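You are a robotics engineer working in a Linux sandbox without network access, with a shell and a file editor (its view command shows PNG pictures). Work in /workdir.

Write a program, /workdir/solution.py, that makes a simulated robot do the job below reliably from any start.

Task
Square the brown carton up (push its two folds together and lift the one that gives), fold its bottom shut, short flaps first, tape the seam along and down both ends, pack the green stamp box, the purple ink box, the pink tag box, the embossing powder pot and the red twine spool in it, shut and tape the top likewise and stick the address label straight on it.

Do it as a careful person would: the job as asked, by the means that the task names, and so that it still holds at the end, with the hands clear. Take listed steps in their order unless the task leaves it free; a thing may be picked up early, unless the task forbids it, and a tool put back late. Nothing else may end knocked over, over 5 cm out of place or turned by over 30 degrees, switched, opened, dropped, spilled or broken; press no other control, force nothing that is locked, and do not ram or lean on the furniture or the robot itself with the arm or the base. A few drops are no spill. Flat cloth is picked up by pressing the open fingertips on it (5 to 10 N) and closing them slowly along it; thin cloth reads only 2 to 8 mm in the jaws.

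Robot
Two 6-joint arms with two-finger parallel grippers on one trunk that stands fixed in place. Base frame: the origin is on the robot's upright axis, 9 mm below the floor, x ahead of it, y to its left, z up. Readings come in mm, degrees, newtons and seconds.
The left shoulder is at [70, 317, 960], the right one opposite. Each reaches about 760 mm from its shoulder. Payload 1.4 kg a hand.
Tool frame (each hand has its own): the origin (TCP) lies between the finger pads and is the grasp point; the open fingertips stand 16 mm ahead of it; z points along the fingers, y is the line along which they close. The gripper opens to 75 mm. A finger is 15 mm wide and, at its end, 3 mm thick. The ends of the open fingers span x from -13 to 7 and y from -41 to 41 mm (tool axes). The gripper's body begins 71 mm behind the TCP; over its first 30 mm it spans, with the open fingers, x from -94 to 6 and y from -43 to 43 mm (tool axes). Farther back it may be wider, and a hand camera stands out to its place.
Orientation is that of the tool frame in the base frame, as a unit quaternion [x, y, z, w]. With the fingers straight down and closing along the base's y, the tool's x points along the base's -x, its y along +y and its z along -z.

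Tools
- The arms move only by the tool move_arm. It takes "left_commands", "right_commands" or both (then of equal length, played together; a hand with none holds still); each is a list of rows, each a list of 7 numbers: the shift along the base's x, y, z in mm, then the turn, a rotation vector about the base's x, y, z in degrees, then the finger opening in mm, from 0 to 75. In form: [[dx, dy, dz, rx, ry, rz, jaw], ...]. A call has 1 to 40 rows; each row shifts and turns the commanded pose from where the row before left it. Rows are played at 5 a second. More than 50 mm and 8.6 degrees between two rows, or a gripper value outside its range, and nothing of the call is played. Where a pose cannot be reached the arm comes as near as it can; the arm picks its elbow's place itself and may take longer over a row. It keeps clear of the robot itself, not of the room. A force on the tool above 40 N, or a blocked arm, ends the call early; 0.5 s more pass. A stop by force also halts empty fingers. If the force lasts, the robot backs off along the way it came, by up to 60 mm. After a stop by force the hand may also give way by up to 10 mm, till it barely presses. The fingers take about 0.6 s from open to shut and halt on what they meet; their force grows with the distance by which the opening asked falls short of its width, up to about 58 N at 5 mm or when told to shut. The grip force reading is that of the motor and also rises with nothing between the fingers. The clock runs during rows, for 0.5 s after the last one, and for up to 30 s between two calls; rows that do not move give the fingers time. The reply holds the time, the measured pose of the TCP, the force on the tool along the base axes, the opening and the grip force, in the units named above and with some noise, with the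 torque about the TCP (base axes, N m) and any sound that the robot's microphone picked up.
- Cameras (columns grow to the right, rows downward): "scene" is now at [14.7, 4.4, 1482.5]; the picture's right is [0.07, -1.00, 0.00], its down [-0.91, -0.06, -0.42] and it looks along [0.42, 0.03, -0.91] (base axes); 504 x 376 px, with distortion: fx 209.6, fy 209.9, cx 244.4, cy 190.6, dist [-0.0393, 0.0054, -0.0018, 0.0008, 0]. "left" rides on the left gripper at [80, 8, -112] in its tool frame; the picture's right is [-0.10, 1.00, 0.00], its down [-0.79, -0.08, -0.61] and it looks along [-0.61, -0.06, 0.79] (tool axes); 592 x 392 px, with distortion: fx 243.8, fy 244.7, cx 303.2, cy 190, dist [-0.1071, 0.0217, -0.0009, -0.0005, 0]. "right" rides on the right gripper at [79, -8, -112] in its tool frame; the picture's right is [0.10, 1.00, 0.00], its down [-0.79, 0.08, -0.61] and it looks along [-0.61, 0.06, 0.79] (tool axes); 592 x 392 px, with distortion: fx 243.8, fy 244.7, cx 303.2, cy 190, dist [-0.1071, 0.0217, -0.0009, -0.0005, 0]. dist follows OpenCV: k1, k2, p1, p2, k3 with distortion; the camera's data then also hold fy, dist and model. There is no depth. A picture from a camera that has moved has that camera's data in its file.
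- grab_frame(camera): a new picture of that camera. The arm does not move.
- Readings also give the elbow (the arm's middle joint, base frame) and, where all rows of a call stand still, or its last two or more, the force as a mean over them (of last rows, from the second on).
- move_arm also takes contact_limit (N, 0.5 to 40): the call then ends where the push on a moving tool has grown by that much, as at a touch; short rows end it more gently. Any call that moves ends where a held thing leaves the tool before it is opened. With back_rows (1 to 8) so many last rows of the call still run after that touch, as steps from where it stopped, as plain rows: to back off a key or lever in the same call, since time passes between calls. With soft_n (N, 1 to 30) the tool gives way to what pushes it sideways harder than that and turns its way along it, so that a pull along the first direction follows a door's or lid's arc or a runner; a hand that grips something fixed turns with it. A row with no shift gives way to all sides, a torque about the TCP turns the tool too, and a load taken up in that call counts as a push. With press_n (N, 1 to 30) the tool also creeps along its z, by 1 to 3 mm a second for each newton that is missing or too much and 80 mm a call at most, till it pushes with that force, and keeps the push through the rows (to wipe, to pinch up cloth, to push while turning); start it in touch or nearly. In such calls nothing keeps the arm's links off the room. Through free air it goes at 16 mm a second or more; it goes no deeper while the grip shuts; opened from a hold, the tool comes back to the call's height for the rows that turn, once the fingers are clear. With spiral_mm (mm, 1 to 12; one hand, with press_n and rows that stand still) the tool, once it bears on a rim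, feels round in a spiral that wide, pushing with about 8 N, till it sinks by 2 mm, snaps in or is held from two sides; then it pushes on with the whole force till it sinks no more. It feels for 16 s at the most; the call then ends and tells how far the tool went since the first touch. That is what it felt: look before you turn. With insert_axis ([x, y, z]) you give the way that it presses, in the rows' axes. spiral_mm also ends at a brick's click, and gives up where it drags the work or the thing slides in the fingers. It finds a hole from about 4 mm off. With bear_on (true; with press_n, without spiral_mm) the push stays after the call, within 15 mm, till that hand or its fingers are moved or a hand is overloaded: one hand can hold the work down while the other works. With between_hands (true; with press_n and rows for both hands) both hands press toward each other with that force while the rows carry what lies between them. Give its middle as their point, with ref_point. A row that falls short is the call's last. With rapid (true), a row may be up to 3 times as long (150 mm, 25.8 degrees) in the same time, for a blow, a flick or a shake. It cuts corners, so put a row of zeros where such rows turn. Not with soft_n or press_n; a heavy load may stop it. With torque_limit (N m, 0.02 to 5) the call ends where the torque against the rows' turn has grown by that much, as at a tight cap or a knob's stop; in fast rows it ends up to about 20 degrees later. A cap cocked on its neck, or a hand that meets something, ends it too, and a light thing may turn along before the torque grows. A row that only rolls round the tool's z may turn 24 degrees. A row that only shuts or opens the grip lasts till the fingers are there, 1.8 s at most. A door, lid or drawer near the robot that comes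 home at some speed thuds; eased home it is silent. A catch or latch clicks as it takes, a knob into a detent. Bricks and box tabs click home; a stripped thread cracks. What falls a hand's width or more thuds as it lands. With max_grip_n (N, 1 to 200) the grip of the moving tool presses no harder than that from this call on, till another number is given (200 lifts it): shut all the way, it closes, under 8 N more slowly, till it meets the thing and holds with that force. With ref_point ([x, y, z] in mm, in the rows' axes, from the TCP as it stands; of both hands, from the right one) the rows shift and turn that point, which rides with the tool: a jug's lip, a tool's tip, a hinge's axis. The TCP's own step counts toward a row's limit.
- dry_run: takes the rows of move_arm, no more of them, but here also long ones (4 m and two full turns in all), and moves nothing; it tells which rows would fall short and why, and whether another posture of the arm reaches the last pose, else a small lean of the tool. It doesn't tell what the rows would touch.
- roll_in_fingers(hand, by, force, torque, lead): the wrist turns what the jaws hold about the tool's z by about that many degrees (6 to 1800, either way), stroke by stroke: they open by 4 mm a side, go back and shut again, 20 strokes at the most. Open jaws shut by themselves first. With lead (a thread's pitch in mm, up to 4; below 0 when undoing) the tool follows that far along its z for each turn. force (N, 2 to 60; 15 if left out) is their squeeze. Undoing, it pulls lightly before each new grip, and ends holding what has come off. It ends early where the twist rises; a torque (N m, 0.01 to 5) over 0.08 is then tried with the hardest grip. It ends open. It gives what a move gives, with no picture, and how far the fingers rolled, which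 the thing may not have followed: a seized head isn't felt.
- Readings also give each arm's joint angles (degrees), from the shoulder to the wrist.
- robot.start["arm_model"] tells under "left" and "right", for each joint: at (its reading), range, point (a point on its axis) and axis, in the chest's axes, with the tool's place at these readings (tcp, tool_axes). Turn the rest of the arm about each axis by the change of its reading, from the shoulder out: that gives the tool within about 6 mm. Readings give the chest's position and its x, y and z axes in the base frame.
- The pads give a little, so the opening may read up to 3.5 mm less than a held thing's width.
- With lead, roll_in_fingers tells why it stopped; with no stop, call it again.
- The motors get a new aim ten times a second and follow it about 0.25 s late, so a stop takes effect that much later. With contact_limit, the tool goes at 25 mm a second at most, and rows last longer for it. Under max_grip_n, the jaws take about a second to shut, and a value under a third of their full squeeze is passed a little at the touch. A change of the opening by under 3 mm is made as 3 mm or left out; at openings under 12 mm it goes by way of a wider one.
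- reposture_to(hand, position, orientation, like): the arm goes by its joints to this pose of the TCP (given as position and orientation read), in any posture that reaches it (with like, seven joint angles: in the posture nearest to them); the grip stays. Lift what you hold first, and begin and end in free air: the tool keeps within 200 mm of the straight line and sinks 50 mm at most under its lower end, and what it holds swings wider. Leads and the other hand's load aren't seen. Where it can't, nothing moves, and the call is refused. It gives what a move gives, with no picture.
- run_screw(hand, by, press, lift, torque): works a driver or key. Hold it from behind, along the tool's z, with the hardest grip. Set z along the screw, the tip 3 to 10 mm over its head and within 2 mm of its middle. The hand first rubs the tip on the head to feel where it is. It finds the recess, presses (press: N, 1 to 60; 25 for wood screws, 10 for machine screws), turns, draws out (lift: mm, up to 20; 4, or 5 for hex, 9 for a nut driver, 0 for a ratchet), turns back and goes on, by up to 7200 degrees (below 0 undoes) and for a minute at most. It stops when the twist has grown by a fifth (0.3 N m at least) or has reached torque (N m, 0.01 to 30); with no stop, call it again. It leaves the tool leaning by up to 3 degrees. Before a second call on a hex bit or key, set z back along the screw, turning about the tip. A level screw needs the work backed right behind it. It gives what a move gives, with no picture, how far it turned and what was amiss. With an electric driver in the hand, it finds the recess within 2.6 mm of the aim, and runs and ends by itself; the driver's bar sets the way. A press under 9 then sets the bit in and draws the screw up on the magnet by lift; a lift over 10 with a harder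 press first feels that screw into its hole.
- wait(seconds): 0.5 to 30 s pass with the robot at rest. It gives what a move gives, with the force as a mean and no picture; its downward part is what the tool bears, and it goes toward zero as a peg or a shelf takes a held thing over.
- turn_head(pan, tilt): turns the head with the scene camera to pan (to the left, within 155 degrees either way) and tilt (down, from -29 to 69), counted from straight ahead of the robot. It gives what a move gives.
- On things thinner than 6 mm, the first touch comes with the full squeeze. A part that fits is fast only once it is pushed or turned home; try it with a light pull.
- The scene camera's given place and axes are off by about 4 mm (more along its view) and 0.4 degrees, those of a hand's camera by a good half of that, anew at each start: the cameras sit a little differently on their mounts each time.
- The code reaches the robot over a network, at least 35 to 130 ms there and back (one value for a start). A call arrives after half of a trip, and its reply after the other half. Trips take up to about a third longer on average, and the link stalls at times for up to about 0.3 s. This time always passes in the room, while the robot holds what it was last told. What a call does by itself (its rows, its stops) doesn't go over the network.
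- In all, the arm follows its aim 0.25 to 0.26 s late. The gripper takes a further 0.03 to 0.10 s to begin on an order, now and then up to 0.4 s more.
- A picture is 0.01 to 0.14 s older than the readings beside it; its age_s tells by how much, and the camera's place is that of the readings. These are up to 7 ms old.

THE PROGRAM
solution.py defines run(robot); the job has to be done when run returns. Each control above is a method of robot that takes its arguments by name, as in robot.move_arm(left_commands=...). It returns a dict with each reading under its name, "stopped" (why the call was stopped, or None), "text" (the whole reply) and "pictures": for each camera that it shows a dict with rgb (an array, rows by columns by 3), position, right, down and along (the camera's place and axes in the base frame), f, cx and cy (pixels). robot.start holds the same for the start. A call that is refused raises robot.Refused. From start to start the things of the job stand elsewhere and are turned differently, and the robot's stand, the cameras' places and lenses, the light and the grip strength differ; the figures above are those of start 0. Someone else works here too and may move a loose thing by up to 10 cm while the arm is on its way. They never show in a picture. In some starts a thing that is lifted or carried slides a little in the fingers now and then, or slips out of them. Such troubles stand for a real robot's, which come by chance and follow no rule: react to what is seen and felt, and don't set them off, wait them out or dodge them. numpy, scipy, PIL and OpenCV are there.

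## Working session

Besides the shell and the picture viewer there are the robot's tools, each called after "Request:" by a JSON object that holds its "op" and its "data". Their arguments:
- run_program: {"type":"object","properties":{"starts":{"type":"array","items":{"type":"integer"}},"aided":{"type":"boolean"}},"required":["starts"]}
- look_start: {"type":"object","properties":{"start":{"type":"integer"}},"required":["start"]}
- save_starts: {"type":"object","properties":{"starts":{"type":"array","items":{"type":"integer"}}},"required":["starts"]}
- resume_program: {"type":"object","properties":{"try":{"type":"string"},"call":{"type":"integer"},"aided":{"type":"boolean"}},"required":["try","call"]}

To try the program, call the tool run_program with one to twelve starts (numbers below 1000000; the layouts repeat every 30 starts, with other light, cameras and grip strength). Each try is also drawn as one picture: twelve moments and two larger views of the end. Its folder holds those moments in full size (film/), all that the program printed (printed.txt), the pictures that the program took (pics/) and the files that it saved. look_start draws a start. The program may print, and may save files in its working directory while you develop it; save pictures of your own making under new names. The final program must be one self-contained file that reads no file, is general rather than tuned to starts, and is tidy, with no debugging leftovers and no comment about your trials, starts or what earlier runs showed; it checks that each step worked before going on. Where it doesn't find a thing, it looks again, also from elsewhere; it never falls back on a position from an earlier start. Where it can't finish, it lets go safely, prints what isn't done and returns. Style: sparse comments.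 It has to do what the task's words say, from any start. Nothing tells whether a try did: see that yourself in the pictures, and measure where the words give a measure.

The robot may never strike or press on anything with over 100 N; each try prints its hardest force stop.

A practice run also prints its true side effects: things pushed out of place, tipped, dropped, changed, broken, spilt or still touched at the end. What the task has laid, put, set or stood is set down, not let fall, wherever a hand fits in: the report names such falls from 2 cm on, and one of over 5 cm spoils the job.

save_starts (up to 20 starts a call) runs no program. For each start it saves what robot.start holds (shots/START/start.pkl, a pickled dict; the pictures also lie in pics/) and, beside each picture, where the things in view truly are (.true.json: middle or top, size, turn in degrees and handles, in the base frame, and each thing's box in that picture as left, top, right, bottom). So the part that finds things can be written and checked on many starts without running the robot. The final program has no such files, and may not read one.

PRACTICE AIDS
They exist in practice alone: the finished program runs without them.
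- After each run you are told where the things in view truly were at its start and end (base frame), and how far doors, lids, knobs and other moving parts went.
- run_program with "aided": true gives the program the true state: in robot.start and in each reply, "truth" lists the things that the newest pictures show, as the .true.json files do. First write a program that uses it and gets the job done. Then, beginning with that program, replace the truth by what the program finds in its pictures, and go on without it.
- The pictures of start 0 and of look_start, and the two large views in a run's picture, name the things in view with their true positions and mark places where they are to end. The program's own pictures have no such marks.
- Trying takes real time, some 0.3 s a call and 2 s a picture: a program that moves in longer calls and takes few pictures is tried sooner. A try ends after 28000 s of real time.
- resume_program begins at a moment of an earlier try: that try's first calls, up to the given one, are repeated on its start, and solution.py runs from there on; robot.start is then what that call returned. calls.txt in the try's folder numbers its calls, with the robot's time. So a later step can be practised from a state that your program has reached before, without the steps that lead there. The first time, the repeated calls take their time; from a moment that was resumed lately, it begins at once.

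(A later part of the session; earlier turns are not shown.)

```bash
cd /workdir && md5sum solution.py old/final_115.py && wc solution.py && dev/ends.py 115 v/m.png 295 296 297 298 299 300 301 321 322 323 346 348; dev/chk.py 115 v/m2.png 295 296 297 298 299 300; dev/chk.py 115 v/m3.png 301 321 322 323 346 348; ls -la v/m.png v/m2.png v/m3.png
```

```text
6eabe9678c75b97a79d1e6d59ecdc17b  solution.py
6eabe9678c75b97a79d1e6d59ecdc17b  old/final_115.py
  2359  14273 114982 solution.py
-rw-r--r-- 1 agent agent 1597671 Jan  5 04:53 v/m.png
-rw-r--r-- 1 agent agent 3241534 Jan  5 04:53 v/m2.png
-rw-r--r-- 1 agent agent 3149989 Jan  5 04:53 v/m3.png
```

View /workdir/v/m.png

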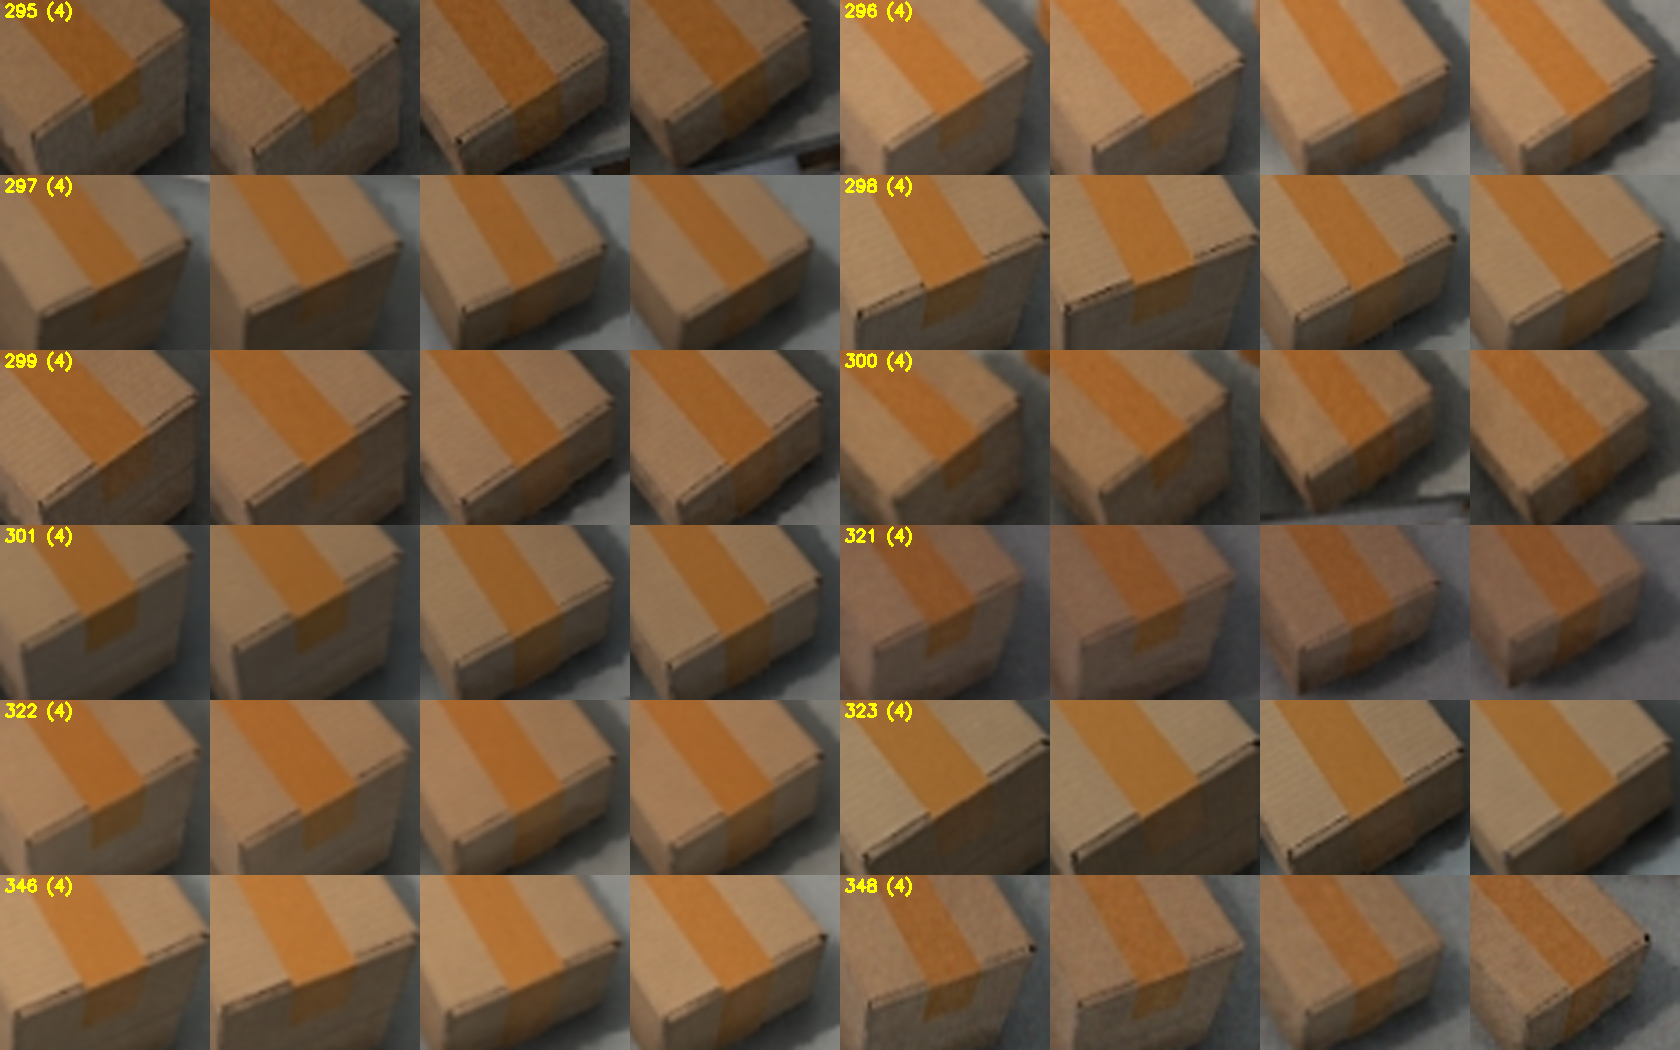

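View /workdir/v/m2.png

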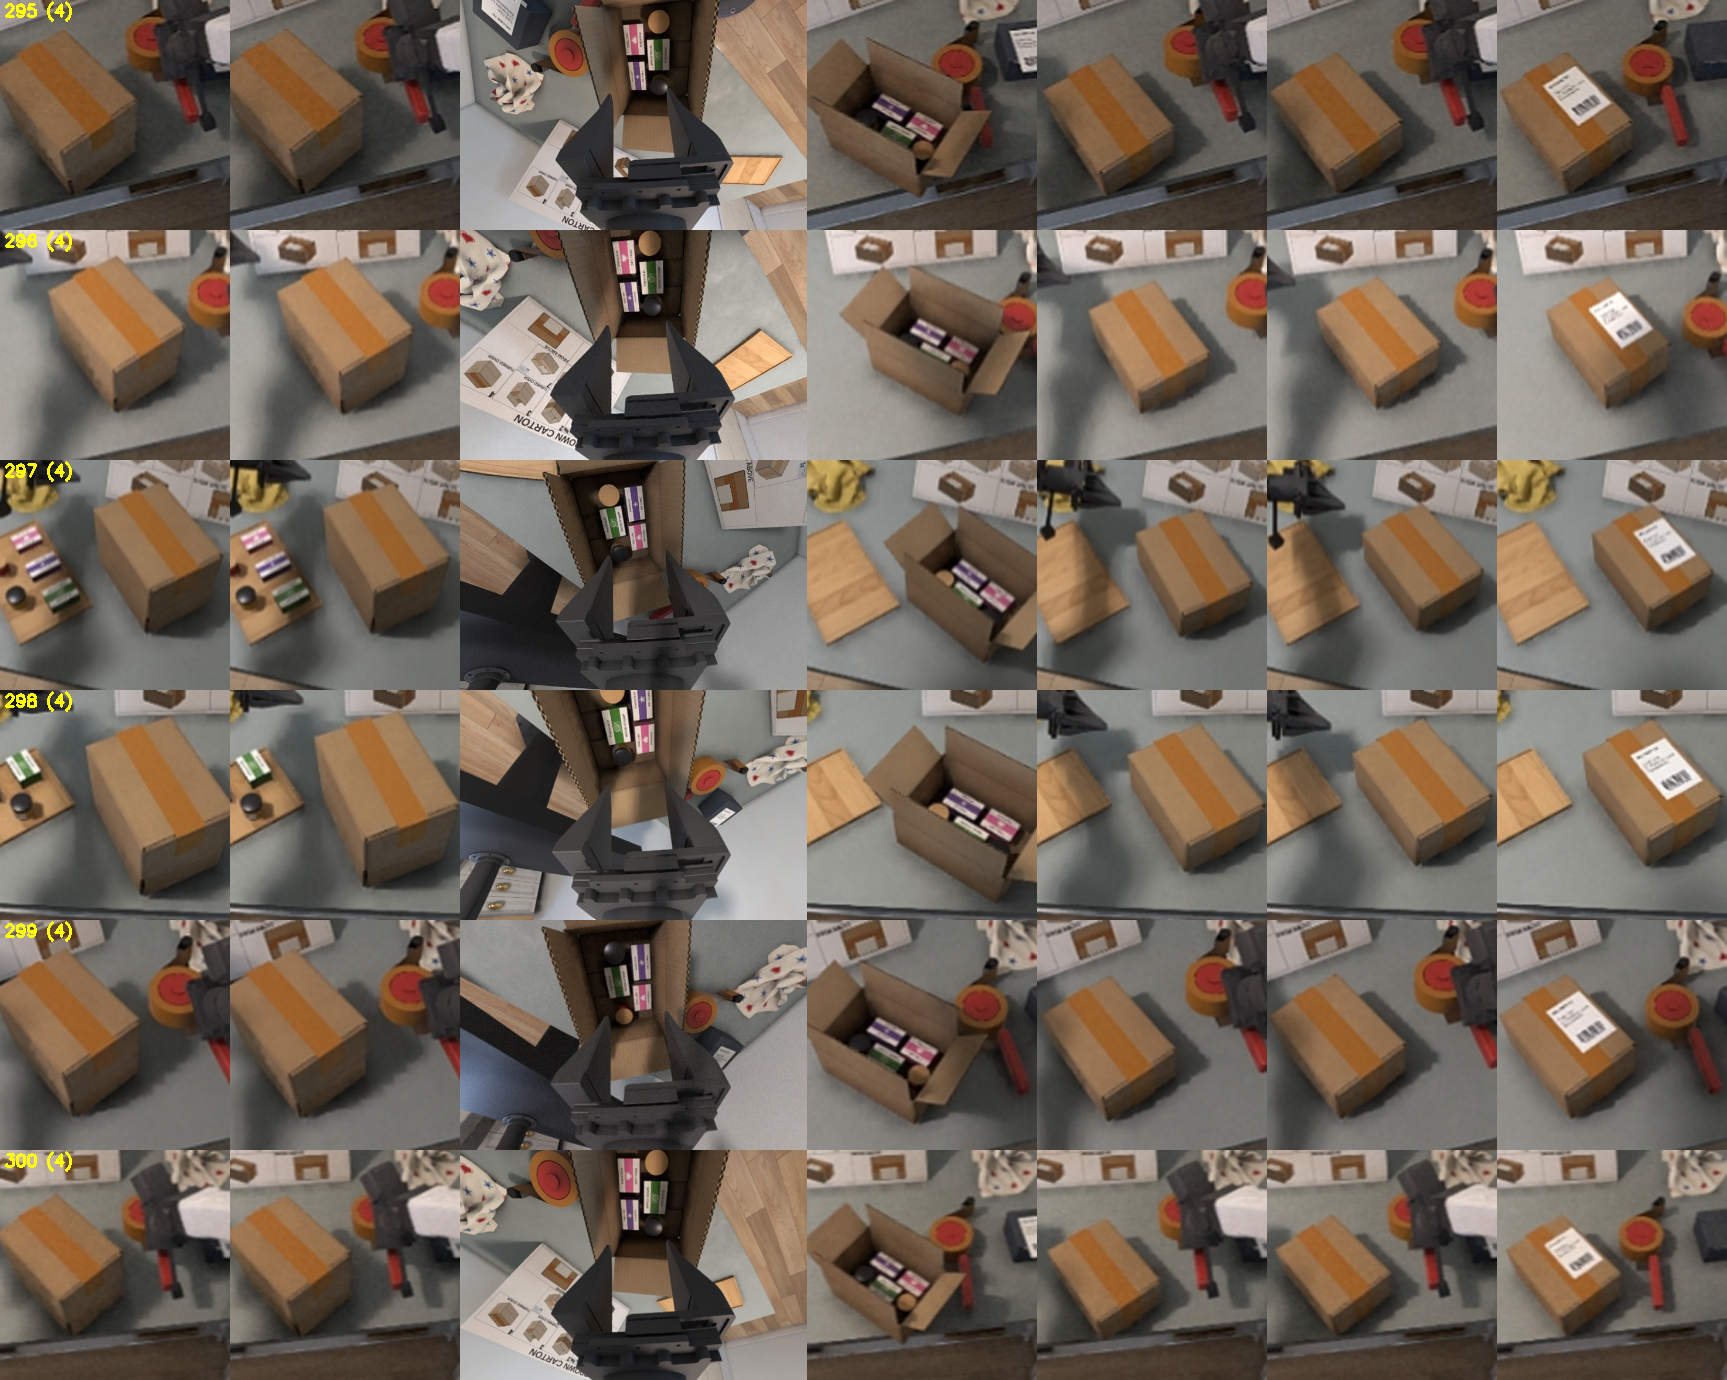

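View /workdir/v/m3.png

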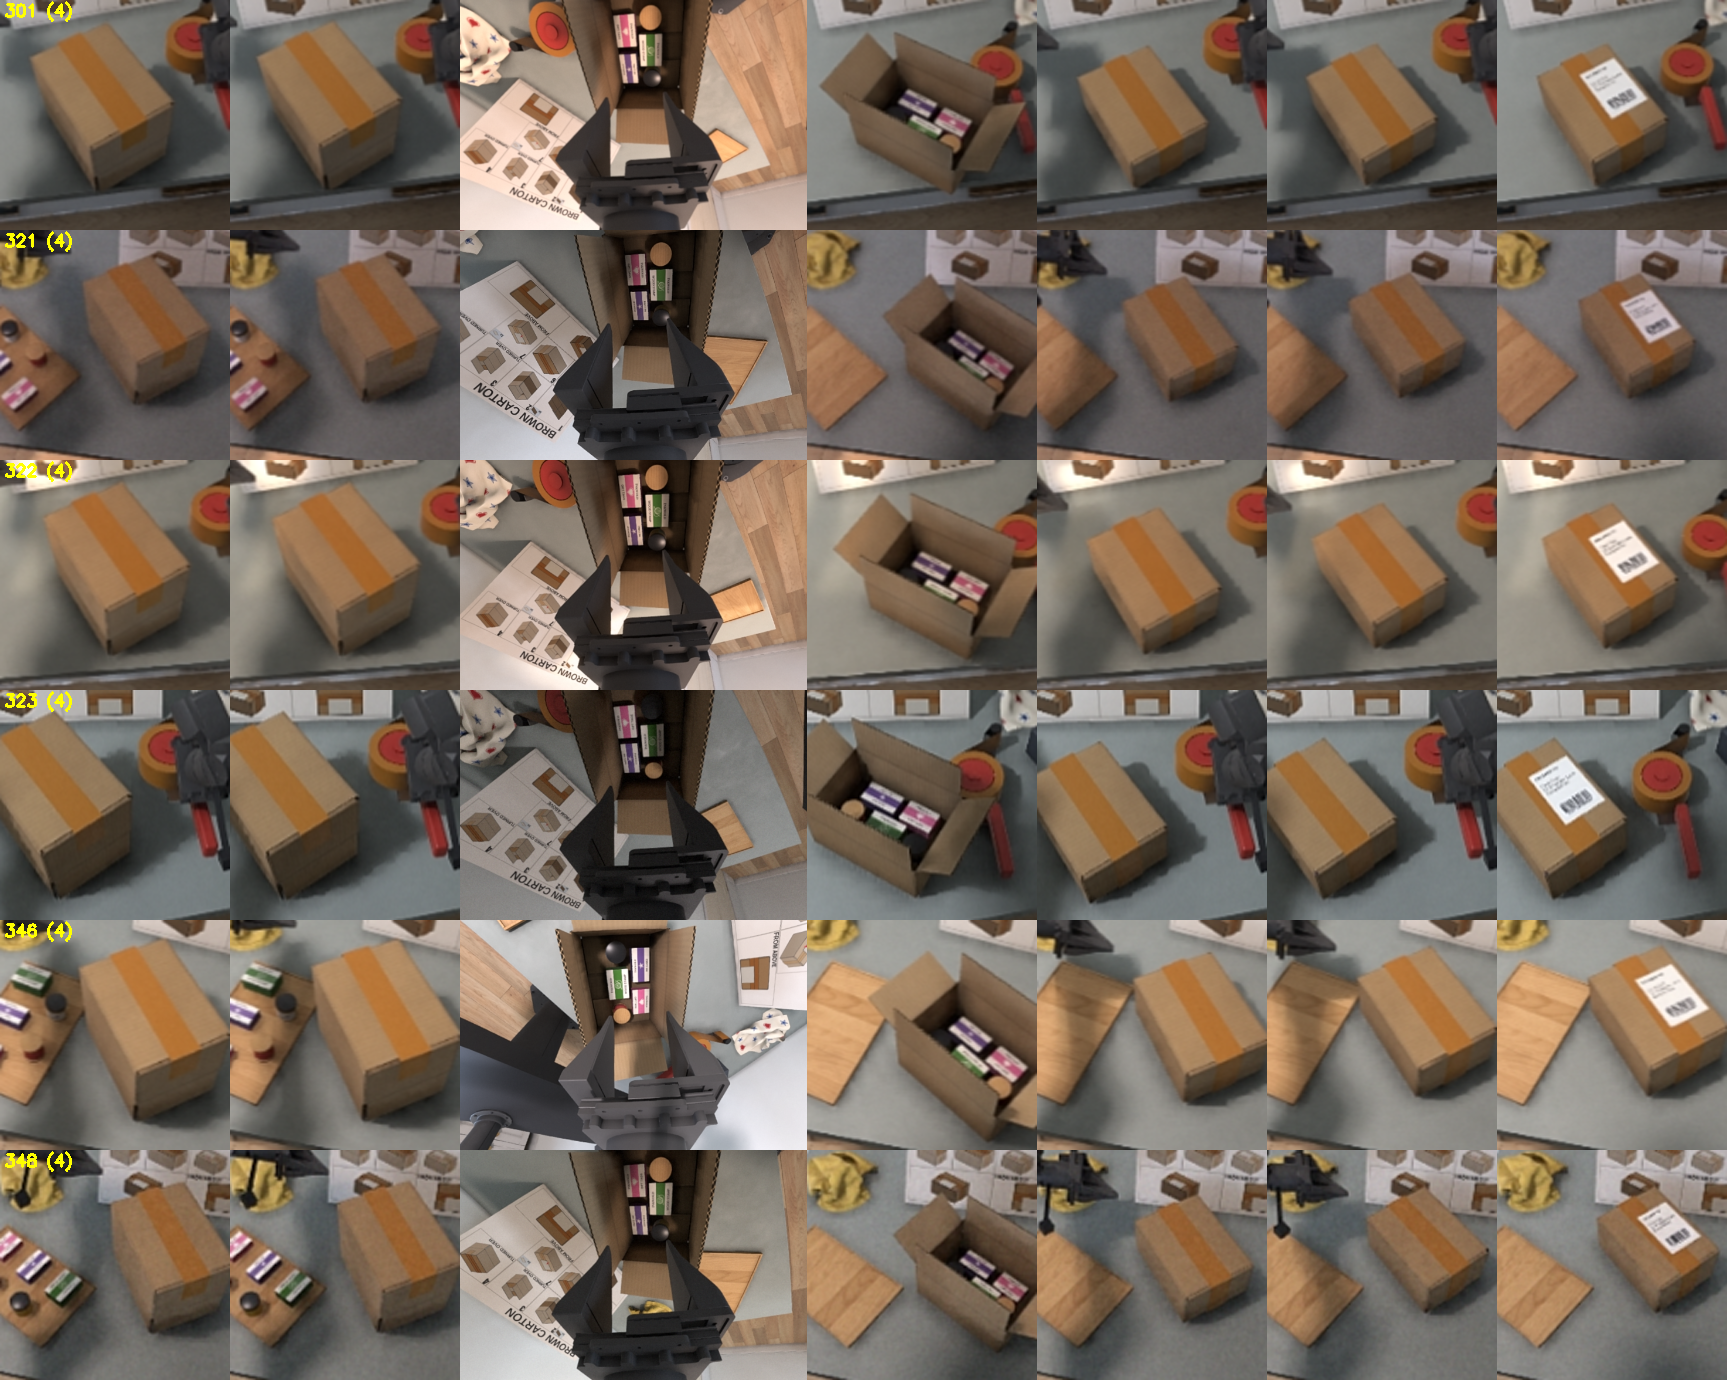

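```bash
cd /workdir && python3 -m py_compile solution.py && echo compiled; echo "--- imports"; grep -nE '^\s*(import|from) ' solution.py; echo "--- file access / aids / leftovers"; grep -nE 'open\(|imread|imwrite|pickle|np\.(load|save)|json|truth|os\.|DEBUG|log\(' solution.py; echo "--- prints"; grep -n 'print(' solution.py; echo "--- comments"; grep -nE '#' solution.py | head -40; echo "--- words about trials"; grep -niE 'trial|earlier run|start [0-9]|practice|debug' solution.py; echo "--- tail"; tail -60 solution.py
```

```text
compiled
--- imports
3:import itertools
4:import math
5:from functools import cached_property, partial
7:import cv2
8:import numpy as np
9:from scipy.linalg import block_diag
10:from scipy.optimize import least_squares
11:from scipy.sparse import coo_matrix
12:from scipy.sparse.csgraph import connected_components
13:from scipy.spatial.transform import Rotation
--- file access / aids / leftovers
705:        self.log = np.log(cv2.GaussianBlur(np.float32(rgb), (0, 0), 0.7) + 4)
--- prints
2346:                print(f"While letting go: {trouble}.")
2357:            print(f"Stopped because {trouble}. Not done: {'; '.join(words for words, _ in steps[i:])}.")
2359:    print("The carton is packed, taped and labelled.")
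--- comments
130:# ---------------------------------------------------------------- arm geometry
254:# ---------------------------------------------------------------- motion
499:# ---------------------------------------------------------------- self-calibration
679:# ---------------------------------------------------------------- fitting shapes to pictures
934:# ---------------------------------------------------------------- the things
1081:# ---------------------------------------------------------------- the bench
1272:# ---------------------------------------------------------------- handling the carton
1752:# ---------------------------------------------------------------- taping
1984:                # The roller has ridden up over the edge.
2049:# ---------------------------------------------------------------- packing
2235:# ---------------------------------------------------------------- the label
--- words about trials
--- tail
        self.grip(right, 12)
        self.go(right, F @ self.laying(-85, 10), speed=5)
        self.go(right, F @ self.laying(-130, 60), speed=20)
        dabs = [dab(x, y, *stage) for x, y in grid((42, 0, -42), (-23, 23))
                for stage in ((12,), (1,), (0, 5), (0, 5), (1,), (12,))]
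        self.go(left, dab(25, 0, 1), dab(25, 0, 12), *dabs, speed=14)
        self.go(left, dab(30, 150, 90))
        self.park()
        self.find(self.carton, "scene")
        label.values = vec(*self.label_spot()[:3, 3], heading(self.along()))
        self.find(label, "scene", right)
        lies = inv(self.along()) @ label.frame
        if abs(heading(lies)) > 8 or (abs(apply(lies, label.corners)) > (END, HALF_WIDTH + 5, 10)).any():
            raise Failed("the label does not lie straight on the carton")


class Job(Labelling):
    def steps(self):
        return [("look at the bench", partial(self.insist, self.survey)),
                ("square the carton up", self.square),
                ("stand it bottom up", partial(self.insist, self.stand_up)),
                ("fold its bottom shut", self.fold_flaps),
                ("tape its bottom", self.tape),
                ("turn it over", self.turn_over),
                ("pack the goods", self.pack),
                ("fold its top shut", self.fold_flaps),
                ("tape its top", self.tape),
                ("stick the label on", self.stick_label)]

    def let_go(self):
        """Puts back what the hands hold and takes them away."""
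        def put_label():
            T = self.feeder.frame @ self.laying(*LAYING[-1])
            self.reach({right: shifted(T, 100 * Z)})
            self.go(right, T, speed=6)
            right.release()
            self.go(right, T, shifted(T, -50 * self.feeder.frame[:3, 0]), jaw=15, speed=6)

        left, right = self.arms
        actions = [lambda: self.both(lambda arm: [arm.pose, shifted(arm.pose, 50 * Z)], speed=10)]
        actions += [partial(self.put, self.origin)] if left.thing else []
        actions += [self.put_gun if right.thing is self.gun else put_label] if right.thing else []
        for action in actions + [self.park]:
            try:
                action()
            except Failed as trouble:
                print(f"While letting go: {trouble}.")


def run(robot):
    job = Job(robot)
    steps = job.steps()
    for i, (_, step) in enumerate(steps):
        try:
            step()
        except Exception as trouble:
            job.let_go()
            print(f"Stopped because {trouble}. Not done: {'; '.join(words for words, _ in steps[i:])}.")
            return
    print("The carton is packed, taped and labelled.")
```

```bash
cd /workdir && for f in $(find . -name printed.txt -path '*115*' -newer old/final_115.py 2>/dev/null | sort | head -14); do echo "$f: $(tr '\n' ' ' < $f | cut -c1-200)"; done; echo ---; ls -d */*115* 2>/dev/null | head -20
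```

```text
./runs/115_start295/printed.txt: The carton is packed, taped and labelled. 
./runs/115_start296/printed.txt: The carton is packed, taped and labelled. 
./runs/115_start297/printed.txt: The carton is packed, taped and labelled. 
./runs/115_start298/printed.txt: The carton is packed, taped and labelled. 
./runs/115_start299/printed.txt: The carton is packed, taped and labelled. 
./runs/115_start300/printed.txt: The carton is packed, taped and labelled. 
./runs/115_start301/printed.txt: The carton is packed, taped and labelled. 
./runs/115_start321/printed.txt: The carton is packed, taped and labelled. 
./runs/115_start322/printed.txt: The carton is packed, taped and labelled. 
./runs/115_start323/printed.txt: The carton is packed, taped and labelled. 
./runs/115_start346/printed.txt: The carton is packed, taped and labelled. 
./runs/115_start348/printed.txt: The carton is packed, taped and labelled. 
---
old/final_115.py
runs/115_start295
runs/115_start296
runs/115_start297
runs/115_start298
runs/115_start299
runs/115_start300
runs/115_start301
runs/115_start321
runs/115_start322
runs/115_start323
runs/115_start346
runs/115_start348
```

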